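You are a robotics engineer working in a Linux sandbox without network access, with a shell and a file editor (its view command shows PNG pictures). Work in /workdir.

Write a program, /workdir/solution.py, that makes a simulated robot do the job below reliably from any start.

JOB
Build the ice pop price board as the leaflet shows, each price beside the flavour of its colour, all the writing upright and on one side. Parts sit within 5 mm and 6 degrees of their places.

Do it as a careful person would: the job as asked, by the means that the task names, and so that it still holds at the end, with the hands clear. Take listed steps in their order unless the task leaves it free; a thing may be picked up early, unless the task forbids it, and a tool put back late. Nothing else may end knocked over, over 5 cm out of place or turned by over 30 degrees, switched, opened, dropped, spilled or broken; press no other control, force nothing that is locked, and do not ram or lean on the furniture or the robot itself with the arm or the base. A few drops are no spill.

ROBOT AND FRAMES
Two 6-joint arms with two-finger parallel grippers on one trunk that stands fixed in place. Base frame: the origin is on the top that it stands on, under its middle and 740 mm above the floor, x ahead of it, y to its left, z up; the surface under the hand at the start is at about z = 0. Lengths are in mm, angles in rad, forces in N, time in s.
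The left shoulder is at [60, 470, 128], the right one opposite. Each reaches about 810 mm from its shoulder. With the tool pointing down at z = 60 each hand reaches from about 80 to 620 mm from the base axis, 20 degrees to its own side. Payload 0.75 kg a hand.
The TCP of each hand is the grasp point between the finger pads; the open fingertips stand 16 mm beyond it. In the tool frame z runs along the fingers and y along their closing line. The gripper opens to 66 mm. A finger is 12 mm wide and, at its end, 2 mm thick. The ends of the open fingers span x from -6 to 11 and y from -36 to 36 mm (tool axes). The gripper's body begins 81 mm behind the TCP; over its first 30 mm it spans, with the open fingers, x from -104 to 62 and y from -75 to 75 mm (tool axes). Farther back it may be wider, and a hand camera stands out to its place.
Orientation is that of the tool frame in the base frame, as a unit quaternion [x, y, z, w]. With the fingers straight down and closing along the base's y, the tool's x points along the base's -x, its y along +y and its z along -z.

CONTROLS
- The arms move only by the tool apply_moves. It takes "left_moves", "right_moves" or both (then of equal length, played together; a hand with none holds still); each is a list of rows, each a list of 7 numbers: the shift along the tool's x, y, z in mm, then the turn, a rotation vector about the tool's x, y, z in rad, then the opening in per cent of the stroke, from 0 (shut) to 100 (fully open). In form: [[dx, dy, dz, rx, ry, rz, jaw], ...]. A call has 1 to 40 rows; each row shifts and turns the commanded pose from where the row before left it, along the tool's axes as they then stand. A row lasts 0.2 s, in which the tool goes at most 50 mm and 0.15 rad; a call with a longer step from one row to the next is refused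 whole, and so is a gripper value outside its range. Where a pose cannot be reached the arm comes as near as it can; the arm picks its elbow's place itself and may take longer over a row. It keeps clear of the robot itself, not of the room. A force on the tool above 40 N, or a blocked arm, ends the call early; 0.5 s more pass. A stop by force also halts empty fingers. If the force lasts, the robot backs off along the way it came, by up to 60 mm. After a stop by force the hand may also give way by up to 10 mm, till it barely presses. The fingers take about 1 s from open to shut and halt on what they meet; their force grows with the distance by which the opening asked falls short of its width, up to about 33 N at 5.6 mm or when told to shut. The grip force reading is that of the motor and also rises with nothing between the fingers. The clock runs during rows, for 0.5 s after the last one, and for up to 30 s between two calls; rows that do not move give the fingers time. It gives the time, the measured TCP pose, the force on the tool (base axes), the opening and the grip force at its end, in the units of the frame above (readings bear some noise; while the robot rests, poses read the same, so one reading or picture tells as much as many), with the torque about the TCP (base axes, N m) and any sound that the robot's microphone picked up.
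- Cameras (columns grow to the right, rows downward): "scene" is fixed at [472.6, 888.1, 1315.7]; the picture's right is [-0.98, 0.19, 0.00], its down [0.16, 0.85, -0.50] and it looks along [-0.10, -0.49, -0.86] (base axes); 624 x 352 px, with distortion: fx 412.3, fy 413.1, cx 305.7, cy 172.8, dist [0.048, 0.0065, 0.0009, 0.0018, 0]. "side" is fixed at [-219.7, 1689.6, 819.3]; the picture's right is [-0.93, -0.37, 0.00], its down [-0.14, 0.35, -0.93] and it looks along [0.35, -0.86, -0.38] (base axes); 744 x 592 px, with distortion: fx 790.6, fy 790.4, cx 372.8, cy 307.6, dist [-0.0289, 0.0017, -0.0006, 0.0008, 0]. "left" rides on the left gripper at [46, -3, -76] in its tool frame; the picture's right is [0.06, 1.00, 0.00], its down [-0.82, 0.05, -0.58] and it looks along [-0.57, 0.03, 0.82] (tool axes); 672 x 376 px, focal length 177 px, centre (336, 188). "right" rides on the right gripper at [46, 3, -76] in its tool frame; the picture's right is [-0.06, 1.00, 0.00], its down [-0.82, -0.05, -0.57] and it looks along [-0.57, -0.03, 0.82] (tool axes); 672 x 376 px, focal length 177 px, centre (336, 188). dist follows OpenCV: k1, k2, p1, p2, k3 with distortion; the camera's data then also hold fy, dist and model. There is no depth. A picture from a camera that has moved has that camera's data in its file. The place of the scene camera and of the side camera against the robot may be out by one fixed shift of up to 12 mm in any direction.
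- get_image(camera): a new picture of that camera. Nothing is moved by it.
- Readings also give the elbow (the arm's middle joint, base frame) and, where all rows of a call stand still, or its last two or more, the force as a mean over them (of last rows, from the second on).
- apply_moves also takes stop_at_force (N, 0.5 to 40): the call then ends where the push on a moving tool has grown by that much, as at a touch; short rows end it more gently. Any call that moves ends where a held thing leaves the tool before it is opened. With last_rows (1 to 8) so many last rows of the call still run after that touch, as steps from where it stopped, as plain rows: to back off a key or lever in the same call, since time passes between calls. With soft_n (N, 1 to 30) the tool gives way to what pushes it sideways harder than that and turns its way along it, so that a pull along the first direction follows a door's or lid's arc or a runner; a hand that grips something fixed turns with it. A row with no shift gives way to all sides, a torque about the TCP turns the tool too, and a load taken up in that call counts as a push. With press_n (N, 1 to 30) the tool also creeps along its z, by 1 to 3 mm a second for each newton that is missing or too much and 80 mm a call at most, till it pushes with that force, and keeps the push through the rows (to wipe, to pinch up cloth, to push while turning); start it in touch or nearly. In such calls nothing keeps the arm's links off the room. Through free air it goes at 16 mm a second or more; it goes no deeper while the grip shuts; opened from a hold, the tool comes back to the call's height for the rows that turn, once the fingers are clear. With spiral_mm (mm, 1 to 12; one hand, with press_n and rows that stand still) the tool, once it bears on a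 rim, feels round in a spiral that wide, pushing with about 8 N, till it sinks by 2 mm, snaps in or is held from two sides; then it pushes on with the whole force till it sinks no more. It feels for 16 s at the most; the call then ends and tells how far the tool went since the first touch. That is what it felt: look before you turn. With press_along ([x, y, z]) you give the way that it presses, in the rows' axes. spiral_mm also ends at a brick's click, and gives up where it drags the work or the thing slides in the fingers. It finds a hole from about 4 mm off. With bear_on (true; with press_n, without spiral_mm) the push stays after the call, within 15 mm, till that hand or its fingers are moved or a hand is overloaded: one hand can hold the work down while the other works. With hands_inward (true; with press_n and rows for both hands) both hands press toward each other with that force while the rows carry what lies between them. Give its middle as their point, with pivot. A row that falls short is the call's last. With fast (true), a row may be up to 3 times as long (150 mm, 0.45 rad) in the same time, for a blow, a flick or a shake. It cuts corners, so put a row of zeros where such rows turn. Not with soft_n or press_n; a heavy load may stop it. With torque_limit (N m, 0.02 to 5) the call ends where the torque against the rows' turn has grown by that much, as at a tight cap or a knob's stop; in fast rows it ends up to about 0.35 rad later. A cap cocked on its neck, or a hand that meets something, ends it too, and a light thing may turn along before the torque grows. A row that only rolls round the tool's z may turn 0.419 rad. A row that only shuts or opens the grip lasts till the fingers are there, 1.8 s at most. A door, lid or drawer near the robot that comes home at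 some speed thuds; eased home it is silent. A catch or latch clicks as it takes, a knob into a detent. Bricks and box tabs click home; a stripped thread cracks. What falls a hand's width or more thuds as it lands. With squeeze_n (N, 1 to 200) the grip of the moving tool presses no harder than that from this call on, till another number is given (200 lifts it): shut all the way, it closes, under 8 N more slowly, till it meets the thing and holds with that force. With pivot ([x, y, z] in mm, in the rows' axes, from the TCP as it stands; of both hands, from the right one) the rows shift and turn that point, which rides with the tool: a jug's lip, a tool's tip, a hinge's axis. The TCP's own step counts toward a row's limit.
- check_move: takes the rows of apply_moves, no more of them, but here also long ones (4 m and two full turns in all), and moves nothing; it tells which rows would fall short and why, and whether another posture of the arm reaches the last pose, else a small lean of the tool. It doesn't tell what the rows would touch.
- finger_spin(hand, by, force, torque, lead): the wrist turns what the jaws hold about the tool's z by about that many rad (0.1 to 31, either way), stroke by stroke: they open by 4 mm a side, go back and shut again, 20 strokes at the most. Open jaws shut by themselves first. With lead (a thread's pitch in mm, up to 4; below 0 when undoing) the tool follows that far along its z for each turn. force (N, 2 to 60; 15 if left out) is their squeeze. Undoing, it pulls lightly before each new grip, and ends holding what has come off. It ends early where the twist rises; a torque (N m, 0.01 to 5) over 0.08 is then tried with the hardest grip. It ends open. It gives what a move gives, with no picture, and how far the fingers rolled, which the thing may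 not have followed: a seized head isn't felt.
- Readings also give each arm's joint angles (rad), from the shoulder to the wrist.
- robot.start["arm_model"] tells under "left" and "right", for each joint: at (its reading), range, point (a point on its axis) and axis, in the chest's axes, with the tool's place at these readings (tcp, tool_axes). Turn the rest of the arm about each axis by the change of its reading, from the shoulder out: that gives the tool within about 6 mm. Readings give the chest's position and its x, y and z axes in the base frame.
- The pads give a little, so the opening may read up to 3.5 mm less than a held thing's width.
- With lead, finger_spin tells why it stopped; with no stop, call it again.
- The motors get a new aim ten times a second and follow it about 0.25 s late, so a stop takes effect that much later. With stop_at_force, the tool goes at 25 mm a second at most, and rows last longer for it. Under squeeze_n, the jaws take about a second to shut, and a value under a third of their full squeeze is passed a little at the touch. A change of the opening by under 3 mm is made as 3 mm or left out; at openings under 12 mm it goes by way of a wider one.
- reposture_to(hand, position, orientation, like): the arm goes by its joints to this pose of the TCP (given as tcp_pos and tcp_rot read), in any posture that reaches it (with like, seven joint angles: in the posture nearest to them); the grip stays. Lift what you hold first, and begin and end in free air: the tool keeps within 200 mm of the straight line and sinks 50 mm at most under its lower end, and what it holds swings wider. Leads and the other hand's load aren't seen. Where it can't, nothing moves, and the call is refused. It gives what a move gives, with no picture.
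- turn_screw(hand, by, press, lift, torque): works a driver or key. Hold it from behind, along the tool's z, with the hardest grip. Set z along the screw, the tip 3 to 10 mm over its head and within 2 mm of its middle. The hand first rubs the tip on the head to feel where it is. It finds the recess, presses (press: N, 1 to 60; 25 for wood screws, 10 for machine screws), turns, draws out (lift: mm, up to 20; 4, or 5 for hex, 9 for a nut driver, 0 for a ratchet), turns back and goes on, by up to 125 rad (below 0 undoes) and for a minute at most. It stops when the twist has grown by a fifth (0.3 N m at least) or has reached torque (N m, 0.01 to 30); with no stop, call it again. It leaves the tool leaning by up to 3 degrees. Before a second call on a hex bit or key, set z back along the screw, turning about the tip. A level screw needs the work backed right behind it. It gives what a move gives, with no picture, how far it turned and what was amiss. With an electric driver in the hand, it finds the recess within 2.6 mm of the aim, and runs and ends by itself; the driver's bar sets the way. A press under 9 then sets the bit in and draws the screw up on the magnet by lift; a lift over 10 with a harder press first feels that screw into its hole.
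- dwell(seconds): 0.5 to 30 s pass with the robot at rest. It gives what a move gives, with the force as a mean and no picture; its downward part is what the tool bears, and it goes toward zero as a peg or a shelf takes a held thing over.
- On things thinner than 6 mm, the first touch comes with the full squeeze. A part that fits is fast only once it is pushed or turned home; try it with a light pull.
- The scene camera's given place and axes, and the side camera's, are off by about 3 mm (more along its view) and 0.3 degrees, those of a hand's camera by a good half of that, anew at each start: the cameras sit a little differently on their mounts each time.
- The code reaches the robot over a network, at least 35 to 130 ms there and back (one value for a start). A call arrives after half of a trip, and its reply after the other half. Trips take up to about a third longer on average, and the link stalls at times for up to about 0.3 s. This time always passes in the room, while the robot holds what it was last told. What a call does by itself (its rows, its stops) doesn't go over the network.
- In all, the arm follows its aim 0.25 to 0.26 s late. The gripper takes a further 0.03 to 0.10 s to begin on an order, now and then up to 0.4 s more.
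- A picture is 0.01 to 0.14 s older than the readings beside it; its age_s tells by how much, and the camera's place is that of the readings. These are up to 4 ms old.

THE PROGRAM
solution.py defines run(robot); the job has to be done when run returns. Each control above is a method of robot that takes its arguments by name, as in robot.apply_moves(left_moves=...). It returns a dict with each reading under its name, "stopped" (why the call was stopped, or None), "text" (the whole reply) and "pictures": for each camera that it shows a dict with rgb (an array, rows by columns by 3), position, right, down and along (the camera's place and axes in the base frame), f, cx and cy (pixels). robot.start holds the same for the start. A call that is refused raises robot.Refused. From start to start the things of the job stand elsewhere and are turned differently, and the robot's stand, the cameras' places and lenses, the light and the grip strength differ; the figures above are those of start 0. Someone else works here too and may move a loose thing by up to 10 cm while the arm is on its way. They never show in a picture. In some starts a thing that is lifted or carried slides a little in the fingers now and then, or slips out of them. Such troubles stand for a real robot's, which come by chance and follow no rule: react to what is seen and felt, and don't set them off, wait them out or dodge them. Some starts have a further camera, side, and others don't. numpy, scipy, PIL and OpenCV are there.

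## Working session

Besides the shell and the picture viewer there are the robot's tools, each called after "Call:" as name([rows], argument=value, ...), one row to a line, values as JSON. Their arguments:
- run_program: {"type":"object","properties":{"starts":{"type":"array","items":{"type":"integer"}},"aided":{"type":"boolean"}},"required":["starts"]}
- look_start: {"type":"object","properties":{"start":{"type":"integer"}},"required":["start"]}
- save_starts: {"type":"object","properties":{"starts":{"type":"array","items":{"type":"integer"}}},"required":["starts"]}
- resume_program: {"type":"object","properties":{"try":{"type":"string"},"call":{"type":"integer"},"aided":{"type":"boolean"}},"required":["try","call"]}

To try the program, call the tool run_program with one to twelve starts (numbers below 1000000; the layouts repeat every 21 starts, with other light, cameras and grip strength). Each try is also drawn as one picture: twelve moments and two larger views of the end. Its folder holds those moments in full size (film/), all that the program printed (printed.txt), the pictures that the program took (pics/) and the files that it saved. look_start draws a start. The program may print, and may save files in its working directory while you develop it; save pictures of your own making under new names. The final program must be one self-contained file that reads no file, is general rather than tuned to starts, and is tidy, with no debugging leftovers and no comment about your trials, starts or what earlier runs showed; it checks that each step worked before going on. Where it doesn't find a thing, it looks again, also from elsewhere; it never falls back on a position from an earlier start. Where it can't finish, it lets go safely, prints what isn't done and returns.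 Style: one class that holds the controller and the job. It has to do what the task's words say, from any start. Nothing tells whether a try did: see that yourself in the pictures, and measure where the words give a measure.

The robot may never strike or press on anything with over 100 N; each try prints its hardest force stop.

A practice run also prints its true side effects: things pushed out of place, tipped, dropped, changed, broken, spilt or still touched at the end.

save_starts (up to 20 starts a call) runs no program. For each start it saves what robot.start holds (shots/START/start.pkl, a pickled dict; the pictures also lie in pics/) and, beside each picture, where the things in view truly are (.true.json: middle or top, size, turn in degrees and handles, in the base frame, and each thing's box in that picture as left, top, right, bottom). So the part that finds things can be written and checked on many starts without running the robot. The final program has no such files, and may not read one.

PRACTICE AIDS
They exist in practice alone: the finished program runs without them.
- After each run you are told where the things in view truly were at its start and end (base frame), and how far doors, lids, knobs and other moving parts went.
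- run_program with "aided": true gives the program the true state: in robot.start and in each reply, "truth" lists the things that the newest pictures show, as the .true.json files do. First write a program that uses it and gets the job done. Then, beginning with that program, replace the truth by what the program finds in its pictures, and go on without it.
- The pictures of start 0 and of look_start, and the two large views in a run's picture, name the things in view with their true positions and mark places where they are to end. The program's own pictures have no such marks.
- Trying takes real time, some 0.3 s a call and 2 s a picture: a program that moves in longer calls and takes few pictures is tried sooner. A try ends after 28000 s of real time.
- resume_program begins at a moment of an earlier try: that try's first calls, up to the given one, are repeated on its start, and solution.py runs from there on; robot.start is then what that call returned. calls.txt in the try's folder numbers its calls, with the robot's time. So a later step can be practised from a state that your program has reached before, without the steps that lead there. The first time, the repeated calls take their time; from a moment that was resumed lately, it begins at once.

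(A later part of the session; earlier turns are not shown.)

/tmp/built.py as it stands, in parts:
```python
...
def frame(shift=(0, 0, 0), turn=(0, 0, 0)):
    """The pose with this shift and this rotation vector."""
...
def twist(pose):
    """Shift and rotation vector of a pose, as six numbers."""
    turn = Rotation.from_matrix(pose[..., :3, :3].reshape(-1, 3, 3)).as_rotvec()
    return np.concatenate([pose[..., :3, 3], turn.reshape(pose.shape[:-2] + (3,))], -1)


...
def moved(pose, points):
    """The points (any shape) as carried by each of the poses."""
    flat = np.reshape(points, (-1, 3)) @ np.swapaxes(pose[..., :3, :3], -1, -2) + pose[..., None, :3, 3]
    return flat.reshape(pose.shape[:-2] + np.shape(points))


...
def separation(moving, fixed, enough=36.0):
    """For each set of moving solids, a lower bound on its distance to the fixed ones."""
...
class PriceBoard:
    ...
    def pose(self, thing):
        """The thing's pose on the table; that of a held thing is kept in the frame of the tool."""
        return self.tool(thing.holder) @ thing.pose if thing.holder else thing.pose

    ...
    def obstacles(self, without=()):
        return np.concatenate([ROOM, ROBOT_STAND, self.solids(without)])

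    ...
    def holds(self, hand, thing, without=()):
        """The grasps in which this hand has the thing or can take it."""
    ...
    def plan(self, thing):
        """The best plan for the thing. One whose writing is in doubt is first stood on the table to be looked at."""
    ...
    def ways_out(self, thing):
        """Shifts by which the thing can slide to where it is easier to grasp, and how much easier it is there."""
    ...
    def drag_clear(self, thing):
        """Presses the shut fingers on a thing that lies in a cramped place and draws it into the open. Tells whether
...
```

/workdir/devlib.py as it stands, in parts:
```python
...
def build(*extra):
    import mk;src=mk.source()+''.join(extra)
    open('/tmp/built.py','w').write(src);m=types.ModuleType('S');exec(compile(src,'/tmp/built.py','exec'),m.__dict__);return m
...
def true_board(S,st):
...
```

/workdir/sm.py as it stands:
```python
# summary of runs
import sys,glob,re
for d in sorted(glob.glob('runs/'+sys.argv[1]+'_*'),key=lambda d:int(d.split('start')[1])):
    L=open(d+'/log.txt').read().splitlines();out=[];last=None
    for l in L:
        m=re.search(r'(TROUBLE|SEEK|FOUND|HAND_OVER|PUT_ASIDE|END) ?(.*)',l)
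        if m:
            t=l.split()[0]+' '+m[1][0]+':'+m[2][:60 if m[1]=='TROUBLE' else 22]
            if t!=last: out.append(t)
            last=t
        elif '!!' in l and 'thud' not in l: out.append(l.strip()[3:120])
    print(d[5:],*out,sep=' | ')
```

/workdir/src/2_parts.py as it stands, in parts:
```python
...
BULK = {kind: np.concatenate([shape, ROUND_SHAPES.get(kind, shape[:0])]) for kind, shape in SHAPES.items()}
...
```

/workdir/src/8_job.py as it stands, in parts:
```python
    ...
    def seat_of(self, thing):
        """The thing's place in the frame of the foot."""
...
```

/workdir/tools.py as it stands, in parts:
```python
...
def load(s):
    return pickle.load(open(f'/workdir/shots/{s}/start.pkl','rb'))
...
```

Call:
run_program(starts=[98,119,122,124,104,105,106,107])

```text
start 98: the program ran to its end; ended at 1068 s after 554 calls; force stops 0; side effects: none; picture: runs/038_start98/film.png
truly, at the start (base frame, mm): price board foot middle [301.0, -64.0, 20.0], turned 100.0 degrees; grooved post middle [490.0, -13.0, 110.0], turned -101.0 degrees; grooved post middle [477.0, -82.0, 110.0], turned -101.0 degrees; grooved post middle [465.0, -151.0, 110.0], turned -101.0 degrees; coconut slat middle [141.0, 269.0, 16.0], turned -61.0 degrees; white price tile middle [130.0, -193.0, 16.0], turned -117.0 degrees; strawberry slat middle [432.0, 172.0, 16.0], turned 90.0 degrees; pink price tile middle [179.0, -374.0, 16.0], turned -61.0 degrees; mango slat middle [238.0, 237.0, 16.0], turned -90.0 degrees; yellow price tile middle [270.0, -516.0, 16.0], turned 174.0 degrees; chocolate slat middle [433.0, 382.0, 16.0], turned -41.0 degrees; brown price tile middle [281.0, -325.0, 16.0], turned 44.0 degrees; lime slat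 middle [95.0, 44.0, 16.0], turned 105.0 degrees; green price tile middle [290.0, -423.0, 16.0], turned -1.0 degrees; headboard middle [552.0, -319.0, 39.0], turned -15.0 degrees; post block middle [477.0, -82.0, 19.0], turned -101.0 degrees
truly, at the end (base frame, mm): price board foot middle [301.0, -64.0, 20.0], turned 100.0 degrees; grooved post middle [279.0, 65.0, 113.0], turned -81.0 degrees; grooved post middle [294.0, -20.0, 113.0], turned -80.0 degrees; grooved post middle [323.0, -194.0, 113.0], turned -80.0 degrees; coconut slat middle [308.0, -108.0, 184.0], turned 100.0 degrees; white price tile middle [287.0, 24.0, 184.0], turned 99.0 degrees; strawberry slat middle [309.0, -108.0, 152.0], turned 100.0 degrees; pink price tile middle [287.0, 24.0, 152.0], turned 99.0 degrees; mango slat middle [308.0, -108.0, 120.0], turned 100.0 degrees; yellow price tile middle [286.0, 23.0, 120.0], turned 100.0 degrees; chocolate slat middle [309.0, -108.0, 88.0], turned 100.0 degrees; brown price tile middle [286.0, 22.0, 88.0], turned 100.0 degrees; lime slat middle [308.0, -107.0, 56.0], turned 99.0 degrees; green price tile middle [286.0, 22.0, 56.0], turned 100.0 degrees; headboard middle [302.0, -64.0, 241.0], turned 100.0 degrees
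The price board is built.

start 119: the program ran to its end; ended at 1008 s after 555 calls; force stops 0; side effects: none; picture: runs/038_start119/film.png
truly, at the start (base frame, mm): price board foot middle [301.0, -64.0, 20.0], turned 100.0 degrees; grooved post middle [490.0, -13.0, 110.0], turned -101.0 degrees; grooved post middle [477.0, -82.0, 110.0], turned -101.0 degrees; grooved post middle [465.0, -151.0, 110.0], turned -101.0 degrees; coconut slat middle [141.0, 269.0, 16.0], turned -61.0 degrees; white price tile middle [130.0, -193.0, 16.0], turned -117.0 degrees; strawberry slat middle [432.0, 172.0, 16.0], turned 90.0 degrees; pink price tile middle [179.0, -374.0, 16.0], turned -61.0 degrees; mango slat middle [238.0, 237.0, 16.0], turned -90.0 degrees; yellow price tile middle [270.0, -516.0, 16.0], turned 174.0 degrees; chocolate slat middle [433.0, 382.0, 16.0], turned -41.0 degrees; brown price tile middle [281.0, -325.0, 16.0], turned 44.0 degrees; lime slat middle [95.0, 44.0, 16.0], turned 105.0 degrees; green price tile middle [290.0, -423.0, 16.0], turned -1.0 degrees; headboard middle [552.0, -319.0, 39.0], turned -15.0 degrees; post block middle [477.0, -82.0, 19.0], turned -101.0 degrees
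truly, at the end (base frame, mm): price board foot middle [301.0, -64.0, 20.0], turned 100.0 degrees; grooved post middle [280.0, 66.0, 113.0], turned -80.0 degrees; grooved post middle [294.0, -20.0, 113.0], turned -81.0 degrees; grooved post middle [323.0, -194.0, 113.0], turned -80.0 degrees; coconut slat middle [309.0, -108.0, 184.0], turned 99.0 degrees; white price tile middle [287.0, 23.0, 184.0], turned 100.0 degrees; strawberry slat middle [309.0, -108.0, 152.0], turned 99.0 degrees; pink price tile middle [287.0, 23.0, 152.0], turned 100.0 degrees; mango slat middle [308.0, -108.0, 120.0], turned 99.0 degrees; yellow price tile middle [287.0, 24.0, 120.0], turned 100.0 degrees; chocolate slat middle [309.0, -107.0, 88.0], turned 100.0 degrees; brown price tile middle [287.0, 24.0, 88.0], turned 100.0 degrees; lime slat middle [309.0, -107.0, 56.0], turned 100.0 degrees; green price tile middle [286.0, 24.0, 56.0], turned 99.0 degrees; headboard middle [301.0, -64.0, 241.0], turned 100.0 degrees
the white slat lies askew in the fingers
The price board is built.

start 122: the program ran to its end; ended at 1132 s after 573 calls; force stops 0; side effects: none; picture: runs/038_start122/film.png
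truly, at the start (base frame, mm): price board foot middle [277.0, -117.0, 20.0], turned -84.0 degrees; grooved post middle [422.0, -58.0, 110.0], turned -91.0 degrees; grooved post middle [421.0, -128.0, 110.0], turned -91.0 degrees; grooved post middle [420.0, -198.0, 110.0], turned -91.0 degrees; coconut slat middle [249.0, 217.0, 16.0], turned 91.0 degrees; white price tile middle [100.0, -322.0, 16.0], turned -176.0 degrees; strawberry slat middle [451.0, 84.0, 16.0], turned 107.0 degrees; pink price tile middle [79.0, -93.0, 16.0], turned 48.0 degrees; mango slat middle [2.0, 162.0, 16.0], turned 178.0 degrees; yellow price tile middle [518.0, -242.0, 16.0], turned -176.0 degrees; chocolate slat middle [313.0, 167.0, 16.0], turned -93.0 degrees; brown price tile middle [179.0, -364.0, 16.0], turned -170.0 degrees; lime slat middle [130.0, 57.0, 16.0], turned 86.0 degrees; green price tile middle [490.0, -436.0, 16.0], turned 66.0 degrees; headboard middle [349.0, -493.0, 39.0], turned -75.0 degrees; post block middle [421.0, -128.0, 19.0], turned -91.0 degrees
truly, at the end (base frame, mm): price board foot middle [277.0, -117.0, 20.0], turned -84.0 degrees; grooved post middle [291.0, -248.0, 113.0], turned -84.0 degrees; grooved post middle [264.0, 13.0, 113.0], turned -84.0 degrees; grooved post middle [282.0, -162.0, 113.0], turned 96.0 degrees; coconut slat middle [273.0, -74.0, 184.0], turned -84.0 degrees; white price tile middle [287.0, -205.0, 184.0], turned -84.0 degrees; strawberry slat middle [272.0, -74.0, 152.0], turned -84.0 degrees; pink price tile middle [287.0, -204.0, 152.0], turned -85.0 degrees; mango slat middle [273.0, -75.0, 120.0], turned -84.0 degrees; yellow price tile middle [286.0, -204.0, 120.0], turned -85.0 degrees; chocolate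 slat middle [273.0, -74.0, 88.0], turned -84.0 degrees; brown price tile middle [286.0, -205.0, 88.0], turned -84.0 degrees; lime slat middle [273.0, -74.0, 56.0], turned -84.0 degrees; green price tile middle [287.0, -204.0, 56.0], turned -84.0 degrees; headboard middle [278.0, -118.0, 241.0], turned -84.0 degrees; post block middle [421.0, -128.0, 19.0], turned -91.0 degrees
something near the green tile doesn't show where it was
the white tile has slipped out of the right hand
the headboard has slipped out of the right hand
The price board is built.

start 124: the program ran to its end; ended at 1135 s after 603 calls; force stops 0; side effects: none; picture: runs/038_start124/film.png
truly, at the start (base frame, mm): price board foot middle [268.0, -63.0, 20.0], turned 56.0 degrees; grooved post middle [475.0, 77.0, 110.0], turned -90.0 degrees; grooved post middle [475.0, 7.0, 110.0], turned -90.0 degrees; grooved post middle [474.0, -63.0, 110.0], turned -90.0 degrees; coconut slat middle [338.0, 249.0, 16.0], turned -97.0 degrees; white price tile middle [219.0, -291.0, 16.0], turned -81.0 degrees; strawberry slat middle [496.0, 348.0, 16.0], turned -95.0 degrees; pink price tile middle [39.0, -308.0, 16.0], turned -161.0 degrees; mango slat middle [155.0, 252.0, 16.0], turned 131.0 degrees; yellow price tile middle [288.0, -334.0, 16.0], turned 103.0 degrees; chocolate slat middle [413.0, 282.0, 16.0], turned 98.0 degrees; brown price tile middle [450.0, -299.0, 16.0], turned -120.0 degrees; lime slat middle [252.0, 257.0, 16.0], turned -95.0 degrees; green price tile middle [442.0, -420.0, 16.0], turned -148.0 degrees; headboard middle [557.0, -68.0, 39.0], turned 85.0 degrees; post block middle [475.0, 7.0, 19.0], turned -90.0 degrees
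truly, at the end (base frame, mm): price board foot middle [268.0, -63.0, 20.0], turned 56.0 degrees; grooved post middle [293.0, -26.0, 113.0], turned -124.0 degrees; grooved post middle [341.0, 46.0, 113.0], turned -124.0 degrees; grooved post middle [195.0, -172.0, 113.0], turned -124.0 degrees; coconut slat middle [244.0, -98.0, 184.0], turned 56.0 degrees; white price tile middle [318.0, 10.0, 184.0], turned 56.0 degrees; strawberry slat middle [244.0, -98.0, 152.0], turned 56.0 degrees; pink price tile middle [318.0, 11.0, 152.0], turned 56.0 degrees; mango slat middle [244.0, -99.0, 120.0], turned 56.0 degrees; yellow price tile middle [317.0, 11.0, 120.0], turned 56.0 degrees; chocolate slat middle [244.0, -99.0, 88.0], turned 56.0 degrees; brown price tile middle [317.0, 11.0, 88.0], turned 56.0 degrees; lime slat middle [244.0, -100.0, 56.0], turned 56.0 degrees; green price tile middle [318.0, 10.0, 56.0], turned 56.0 degrees; headboard middle [268.0, -63.0, 241.0], turned 56.0 degrees
The price board is built.

start 104: the program ran to its end; ended at 903 s after 483 calls; force stops 0; side effects: none; picture: runs/038_start104/film.png
truly, at the start (base frame, mm): price board foot middle [294.0, -13.0, 20.0], turned -90.0 degrees; grooved post middle [422.0, 85.0, 110.0], turned -87.0 degrees; grooved post middle [425.0, 15.0, 110.0], turned -87.0 degrees; grooved post middle [428.0, -55.0, 110.0], turned -87.0 degrees; coconut slat middle [273.0, 305.0, 16.0], turned -94.0 degrees; white price tile middle [152.0, -288.0, 16.0], turned 20.0 degrees; strawberry slat middle [493.0, 410.0, 16.0], turned 83.0 degrees; pink price tile middle [142.0, -103.0, 16.0], turned -77.0 degrees; mango slat middle [319.0, 480.0, 16.0], turned 61.0 degrees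; yellow price tile middle [66.0, -94.0, 16.0], turned 2.0 degrees; chocolate slat middle [465.0, 165.0, 16.0], turned -5.0 degrees; brown price tile middle [422.0, -307.0, 16.0], turned 118.0 degrees; lime slat middle [95.0, 219.0, 16.0], turned -66.0 degrees; green price tile middle [58.0, -171.0, 16.0], turned 160.0 degrees; headboard middle [522.0, -329.0, 39.0], turned 76.0 degrees; post block middle [425.0, 15.0, 19.0], turned -87.0 degrees
truly, at the end (base frame, mm): price board foot middle [294.0, -13.0, 20.0], turned -90.0 degrees; grooved post middle [293.0, 118.0, 113.0], turned -89.0 degrees; grooved post middle [295.0, -58.0, 113.0], turned -90.0 degrees; grooved post middle [296.0, -144.0, 113.0], turned -90.0 degrees; coconut slat middle [295.0, 30.0, 184.0], turned -89.0 degrees; white price tile middle [296.0, -101.0, 184.0], turned -89.0 degrees; strawberry slat middle [295.0, 31.0, 152.0], turned -89.0 degrees; pink price tile middle [296.0, -100.0, 152.0], turned -90.0 degrees; mango slat middle [294.0, 29.0, 120.0], turned -90.0 degrees; yellow price tile middle [295.0, -101.0, 120.0], turned -89.0 degrees; chocolate slat middle [294.0, 29.0, 88.0], turned -89.0 degrees; brown price tile middle [296.0, -102.0, 88.0], turned -89.0 degrees; lime slat middle [295.0, 30.0, 56.0], turned -90.0 degrees; green price tile middle [295.0, -102.0, 56.0], turned -89.0 degrees; headboard middle [295.0, -14.0, 241.0], turned -89.0 degrees
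The price board is built.

start 105: the program ran to its end; ended at 891 s after 489 calls; force stops 0; side effects: none; picture: runs/038_start105/film.png
truly, at the start (base frame, mm): price board foot middle [321.0, 65.0, 20.0], turned -90.0 degrees; grooved post middle [486.0, 122.0, 110.0], turned -82.0 degrees; grooved post middle [496.0, 53.0, 110.0], turned -82.0 degrees; grooved post middle [506.0, -16.0, 110.0], turned -82.0 degrees; coconut slat middle [336.0, 335.0, 16.0], turned -84.0 degrees; white price tile middle [238.0, -347.0, 16.0], turned -115.0 degrees; strawberry slat middle [479.0, 330.0, 16.0], turned 74.0 degrees; pink price tile middle [74.0, -193.0, 16.0], turned 162.0 degrees; mango slat middle [46.0, 194.0, 16.0], turned 102.0 degrees; yellow price tile middle [395.0, -281.0, 16.0], turned 60.0 degrees; chocolate slat middle [407.0, 383.0, 16.0], turned 86.0 degrees; brown price tile middle [529.0, -167.0, 16.0], turned -41.0 degrees; lime slat middle [173.0, 257.0, 16.0], turned -137.0 degrees; green price tile middle [154.0, -251.0, 16.0], turned 20.0 degrees; headboard middle [328.0, -142.0, 39.0], turned 180.0 degrees; post block middle [496.0, 53.0, 19.0], turned -82.0 degrees
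truly, at the end (base frame, mm): price board foot middle [321.0, 65.0, 20.0], turned -90.0 degrees; grooved post middle [321.0, 19.0, 113.0], turned -90.0 degrees; grooved post middle [322.0, 196.0, 113.0], turned -91.0 degrees; grooved post middle [321.0, -67.0, 113.0], turned -90.0 degrees; coconut slat middle [322.0, 108.0, 184.0], turned -90.0 degrees; white price tile middle [322.0, -23.0, 184.0], turned -90.0 degrees; strawberry slat middle [322.0, 108.0, 152.0], turned -90.0 degrees; pink price tile middle [322.0, -24.0, 152.0], turned -90.0 degrees; mango slat middle [322.0, 107.0, 120.0], turned -90.0 degrees; yellow price tile middle [321.0, -23.0, 120.0], turned -90.0 degrees; chocolate slat middle [322.0, 107.0, 88.0], turned -90.0 degrees; brown price tile middle [321.0, -24.0, 88.0], turned -90.0 degrees; lime slat middle [322.0, 107.0, 56.0], turned -90.0 degrees; green price tile middle [322.0, -23.0, 56.0], turned -90.0 degrees; headboard middle [322.0, 65.0, 241.0], turned -90.0 degrees
The price board is built.

start 106: the program ran to its end; ended at 1015 s after 540 calls; force stops 0; side effects: none; picture: runs/038_start106/film.png
truly, at the start (base frame, mm): price board foot middle [300.0, 42.0, 20.0], turned -90.0 degrees; grooved post middle [526.0, 102.0, 110.0], turned -115.0 degrees; grooved post middle [496.0, 39.0, 110.0], turned -115.0 degrees; grooved post middle [466.0, -24.0, 110.0], turned -115.0 degrees; coconut slat middle [306.0, 372.0, 16.0], turned -81.0 degrees; white price tile middle [306.0, -348.0, 16.0], turned 99.0 degrees; strawberry slat middle [477.0, 292.0, 16.0], turned -92.0 degrees; pink price tile middle [95.0, -204.0, 16.0], turned 101.0 degrees; mango slat middle [230.0, 392.0, 16.0],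 turned 89.0 degrees; yellow price tile middle [572.0, -329.0, 16.0], turned 109.0 degrees; chocolate slat middle [397.0, 322.0, 16.0], turned 95.0 degrees; brown price tile middle [172.0, -150.0, 16.0], turned 85.0 degrees; lime slat middle [63.0, 135.0, 16.0], turned 77.0 degrees; green price tile middle [363.0, -234.0, 16.0], turned -153.0 degrees; headboard middle [454.0, -275.0, 39.0], turned -87.0 degrees; post block middle [496.0, 39.0, 19.0], turned -115.0 degrees
truly, at the end (base frame, mm): price board foot middle [300.0, 42.0, 20.0], turned -90.0 degrees; grooved post middle [300.0, -3.0, 113.0], turned -90.0 degrees; grooved post middle [300.0, 173.0, 113.0], turned -90.0 degrees; grooved post middle [299.0, -89.0, 113.0], turned -90.0 degrees; coconut slat middle [300.0, 85.0, 184.0], turned -90.0 degrees; white price tile middle [299.0, -47.0, 184.0], turned -90.0 degrees; strawberry slat middle [301.0, 86.0, 152.0], turned -90.0 degrees; pink price tile middle [299.0, -47.0, 152.0], turned -90.0 degrees; mango slat middle [300.0, 86.0, 120.0], turned -90.0 degrees; yellow price tile middle [300.0, -45.0, 120.0], turned -90.0 degrees; chocolate slat middle [300.0, 85.0, 88.0], turned -91.0 degrees; brown price tile middle [300.0, -45.0, 88.0], turned -90.0 degrees; lime slat middle [300.0, 85.0, 56.0], turned -91.0 degrees; green price tile middle [299.0, -46.0, 56.0], turned -90.0 degrees; headboard middle [300.0, 42.0, 241.0], turned -91.0 degrees
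the headboard has slipped out of the right hand
The price board is built.

start 107: the program ran to its end; ended at 887 s after 491 calls; force stops 0; side effects: none; picture: runs/038_start107/film.png
truly, at the start (base frame, mm): price board foot middle [328.0, 35.0, 20.0], turned -82.0 degrees; grooved post middle [551.0, 51.0, 110.0], turned -119.0 degrees; grooved post middle [517.0, -10.0, 110.0], turned -119.0 degrees; grooved post middle [484.0, -71.0, 110.0], turned -119.0 degrees; coconut slat middle [340.0, 442.0, 16.0], turned -87.0 degrees; white price tile middle [424.0, -238.0, 16.0], turned -118.0 degrees; strawberry slat middle [526.0, 290.0, 16.0], turned -97.0 degrees; pink price tile middle [158.0, -113.0, 16.0], turned 122.0 degrees; mango slat middle [87.0, 165.0, 16.0], turned 87.0 degrees; yellow price tile middle [524.0, -264.0, 16.0], turned -28.0 degrees; chocolate slat middle [447.0, 333.0, 16.0], turned -82.0 degrees; brown price tile middle [57.0, -241.0, 16.0], turned 97.0 degrees; lime slat middle [217.0, 306.0, 16.0], turned -116.0 degrees; green price tile middle [305.0, -215.0, 16.0], turned -162.0 degrees; headboard middle [338.0, -422.0, 39.0], turned -11.0 degrees; post block middle [517.0, -10.0, 19.0], turned -119.0 degrees
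truly, at the end (base frame, mm): price board foot middle [328.0, 35.0, 20.0], turned -82.0 degrees; grooved post middle [308.0, 165.0, 113.0], turned -81.0 degrees; grooved post middle [347.0, -95.0, 113.0], turned -82.0 degrees; grooved post middle [335.0, -10.0, 113.0], turned -81.0 degrees; coconut slat middle [321.0, 77.0, 184.0], turned -81.0 degrees; white price tile middle [342.0, -53.0, 184.0], turned -82.0 degrees; strawberry slat middle [322.0, 79.0, 152.0], turned -81.0 degrees; pink price tile middle [341.0, -52.0, 152.0], turned -82.0 degrees; mango slat middle [321.0, 77.0, 120.0], turned -82.0 degrees; yellow price tile middle [341.0, -52.0, 120.0], turned -82.0 degrees; chocolate slat middle [321.0, 76.0, 88.0], turned -81.0 degrees; brown price tile middle [340.0, -52.0, 88.0], turned -82.0 degrees; lime slat middle [322.0, 78.0, 56.0], turned -81.0 degrees; green price tile middle [341.0, -52.0, 56.0], turned -83.0 degrees; headboard middle [328.0, 35.0, 241.0], turned -82.0 degrees
The price board is built.
```

```bash
cd /workdir && export OMP_NUM_THREADS=1 OPENBLAS_NUM_THREADS=1 && cp -r src src_038 && python sm.py 038 | cut -c1-600; for d in runs/038_*; do echo -n "$(basename $d): "; grep 'DIP headboard' $d/log.txt | awk '{print $NF}' | uniq | tr '\n' ' '; echo; done
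cat > g8.py <<'E'
import sys,time
from devlib import *
S=build();seed=int(sys.argv[1]);rng=np.random.default_rng(seed);t0=time.time();n=0;bad=[]
while time.time()-t0<500:
    st=rng.integers(20)
    try:b=true_board(S,st)
    except Exception as e:continue
    if b.leaflet.pose is None:continue
    parts=[b.headboard]+b.slats+b.tiles
    for t in parts:t.pose=None;t.oriented=True
    for t in parts:
        for k in range(3000):
            side=1 if t.kind=='slat' else -1;p=np.array([rng.uniform(-30,680),side*rng.uniform(-20,620),0])
            if t.kind=='headboard' and p[0]<280:continue
            if not 150<S.norm(p[:2]-(60,470*side))<665:continue
            P=S.frame(p,rng.uniform(-np.pi,np.pi)*S.Z)
            if S.separation(S.moved(P,S.BULK[t.kind])[None],b.obstacles()[1:])[0]>25:t.pose=P;break
    if any(t.pose is None for t in parts):continue
    for t in b.posts:t.pose=b.foot.pose@b.seat_of(t);t.base=b.foot
    for t in b.pieces+[b.headboard]:
        b.failures=[];n+=1;txt=''
        for attempt in range(3):
            c,h,g,d=b.plan(t);txt+=' | %.0f %s'%(c,d.func.__name__[:4] if d else '')
            if h is not None:break
            b.failures.append(None)
        if attempt or c>25:print(st,t.name,t.pose[:2,3].round(),'yaw %.0f'%np.degrees(S.twist(t.pose)[5]),txt,flush=True)
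        if h is None:bad.append((st,t.name,[x.pose for x in b.things]))
        t.pose=b.foot.pose@b.seat_of(t);t.base=b.foot
print(n,'parts');pickle.dump(bad,open('/tmp/bad%d.pkl'%seed,'wb'))
E
python g8.py 1 > /tmp/n1.txt & python g8.py 2 > /tmp/n2.txt; wait; cat /tmp/n1.txt /tmp/n2.txt
```

```text
038_start98 | 206 S:brown slat | 232 F:brown slat 490.9 429.8 | 1068 E:cpu 121 pics 181
038_start104 | 903 E:cpu 106 pics 164
038_start105 | 891 E:cpu 119 pics 164
038_start106 | call 491 stopped in row 7 (right hand): the held thing left the tool; the commanded pose is now the measured one None | 916 T:the headboard has slipped out of the right hand | 921 S:headboard | 965 F:headboard 456.7 -273.6 | 1015 E:cpu 109 pics 182
038_start107 | 110 S:green slat | 144 F:green slat 235.6 370.5 | 886 E:cpu 94 pics 163
038_start119 | 826 T:the white slat lies askew in the fingers | 826 H:white slat -50.0 0.0 2 | call 464 left hand out of reach,  row 17 (row 17: joint 6 at its end (1 is at the shoulder); short by 27.0 mm and 0.0 | 1008 E:cpu 124 pics 191
038_start122 | 438 T:something near the green tile doesn't show where it was | call 453 stopped in row 7 (right hand): the held thing left the tool; the commanded pose is now the measured one None | 890 T:the white tile has slipped out of the right hand | 893 S:white tile | 926 F:white tile 112.0 -323. | call 519 stopped in row 8 (right hand): the held thing left the tool; the commanded pose is now the measured one None | 1028 T:the headboard has slipped out of the right hand | 1032 S:headboard | 1064 F:headboard 361.9 -492.4 | 1132 E:cpu 150 pics 188
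038_start124 | 130 S:brown tile | 144 F:brown tile 448.0 -298. | 195 S:white slat | 227 F:white slat 275.7 229.1 | 1135 E:cpu 142 pics 199
038_start104: 1.5 
038_start105: 0.4 
038_start106: 1.3 
038_start107: 1.2 
038_start119: -0.7 
038_start122: 0.2 
038_start124: 0.5 
038_start98: -0.1 
220 parts
15 white tile [606. -93.] yaw 152  | inf  | inf  | inf 
5 pink tile [ 82. -12.] yaw 83  | inf  | inf  | inf 
220 parts
```

```bash
cd /workdir && export OMP_NUM_THREADS=1 OPENBLAS_NUM_THREADS=1 && cat > g9.py <<'E'
from devlib import *
S=build()
for st,name,poses in pickle.load(open('/tmp/bad2.pkl','rb')):
    b=true_board(S,st)
    for x,p in zip(b.things,poses):x.pose=p;x.oriented=True
    t=b.by[name];b.failures=[None];print(st,name,'block',b.block.pose[:2,3],'foot',b.foot.pose[:2,3],'holds',[len(b.holds(h,t)) for h in S.HANDS],'ways',len(b.ways_out(t)[0]))
    def stop(*a,**k):raise KeyError
    b.set_opening=stop
    for k in range(3):
        try:print(b.drag_clear(t))
        except KeyError:print('drag found',b.attempt[0],b.attempt[1][:3,2:].T.round(1))
E
python g9.py; grep -B22 -A3 'lies askew' runs/038_start119/log.txt | cut -c1-150 | grep -v ' pic '
```

```text
15 white tile block [510. -38.] foot [ 333. -141.] holds [0, 0] ways 20
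drag found right [[  0.4   0.2  -0.9]
 [594.6 -94.1  46.2]]
drag found right [[  0.3   0.3  -0.9]
 [601.6 -98.8  46.2]]
drag found right [[  0.3   0.4  -0.9]
 [592.4 -94.4  46. ]]
5 pink tile block [ 463. -140.] foot [334. -68.] holds [0, 0] ways 101
drag found right [[ -0.4  -0.   -0.9]
 [ 86.  -29.5  46.8]]
drag found right [[-0.5  0.3 -0.8]
 [92.9  3.3 44.6]]
drag found left [[-0.4 -0.1 -0.9]
 [90.2  9.  46.9]]
  812 c449   grip -0.8 0.2 0.4 | -1.0 5.4 -0.8 gap 16.9 to goal -1.4 -0.9 0.0 | -0.2 3.3 0.1 h 60.7
  813 c450     mv l 1 z 247 miss -0.0 -0.6 -0.2 | 0.3 F 2 -5 1
  817 c451     mv l 13 z 220 miss 1.4 -1.8 12.6 | 1.5 F -1 -1 3
  817 c453   grip -1.8 0.2 1.1 | -1.0 8.9 -0.9 gap 16.9 to goal 2.9 -2.1 0.0 | -0.5 -2.3 0.3 h 31.4
  817 c453   DIP white slat 16.6
  817 c453   DIP white slat 16.6
  818 c454     mv l 3 z 256 miss 0.3 -0.0 0.7 | 0.4 F -1 3 -2
  820 c455     mv l 2 z 250 miss 0.2 -0.5 0.1 | 0.6 F 3 -6 0
  820 c457   grip -2.0 0.2 0.7 | -1.0 9.1 -1.0 gap 16.9 to goal -1.2 -0.5 0.0 | -0.1 3.5 0.6 h 61.1
  821 c458     mv l 1 z 246 miss 0.0 0.6 -0.4 | 0.3 F 2 -5 1
  824 c459     mv l 13 z 219 miss 1.4 -1.9 12.5 | 1.6 F -1 -1 2
  824 c461   grip -2.1 0.3 2.9 | -1.0 12.8 -1.1 gap 16.9 to goal 3.8 -1.8 0.0 | -0.4 -2.3 -0.0 h 31.4
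  824 c461   DIP white slat 16.7
  824 c461   DIP white slat 16.7
  826 c462     mv l 3 z 254 miss 0.4 1.2 0.1 | 0.6 F -0 -0 -3
  826 c462   TROUBLE the white slat lies askew in the fingers
  826 c462  WITHDRAW
  826 c462  SEAT white slat 160.7 301.8 -157.4 | 104.2 88.4 -50.9
  826 c462  plan 13.2 left f cpu 2
```

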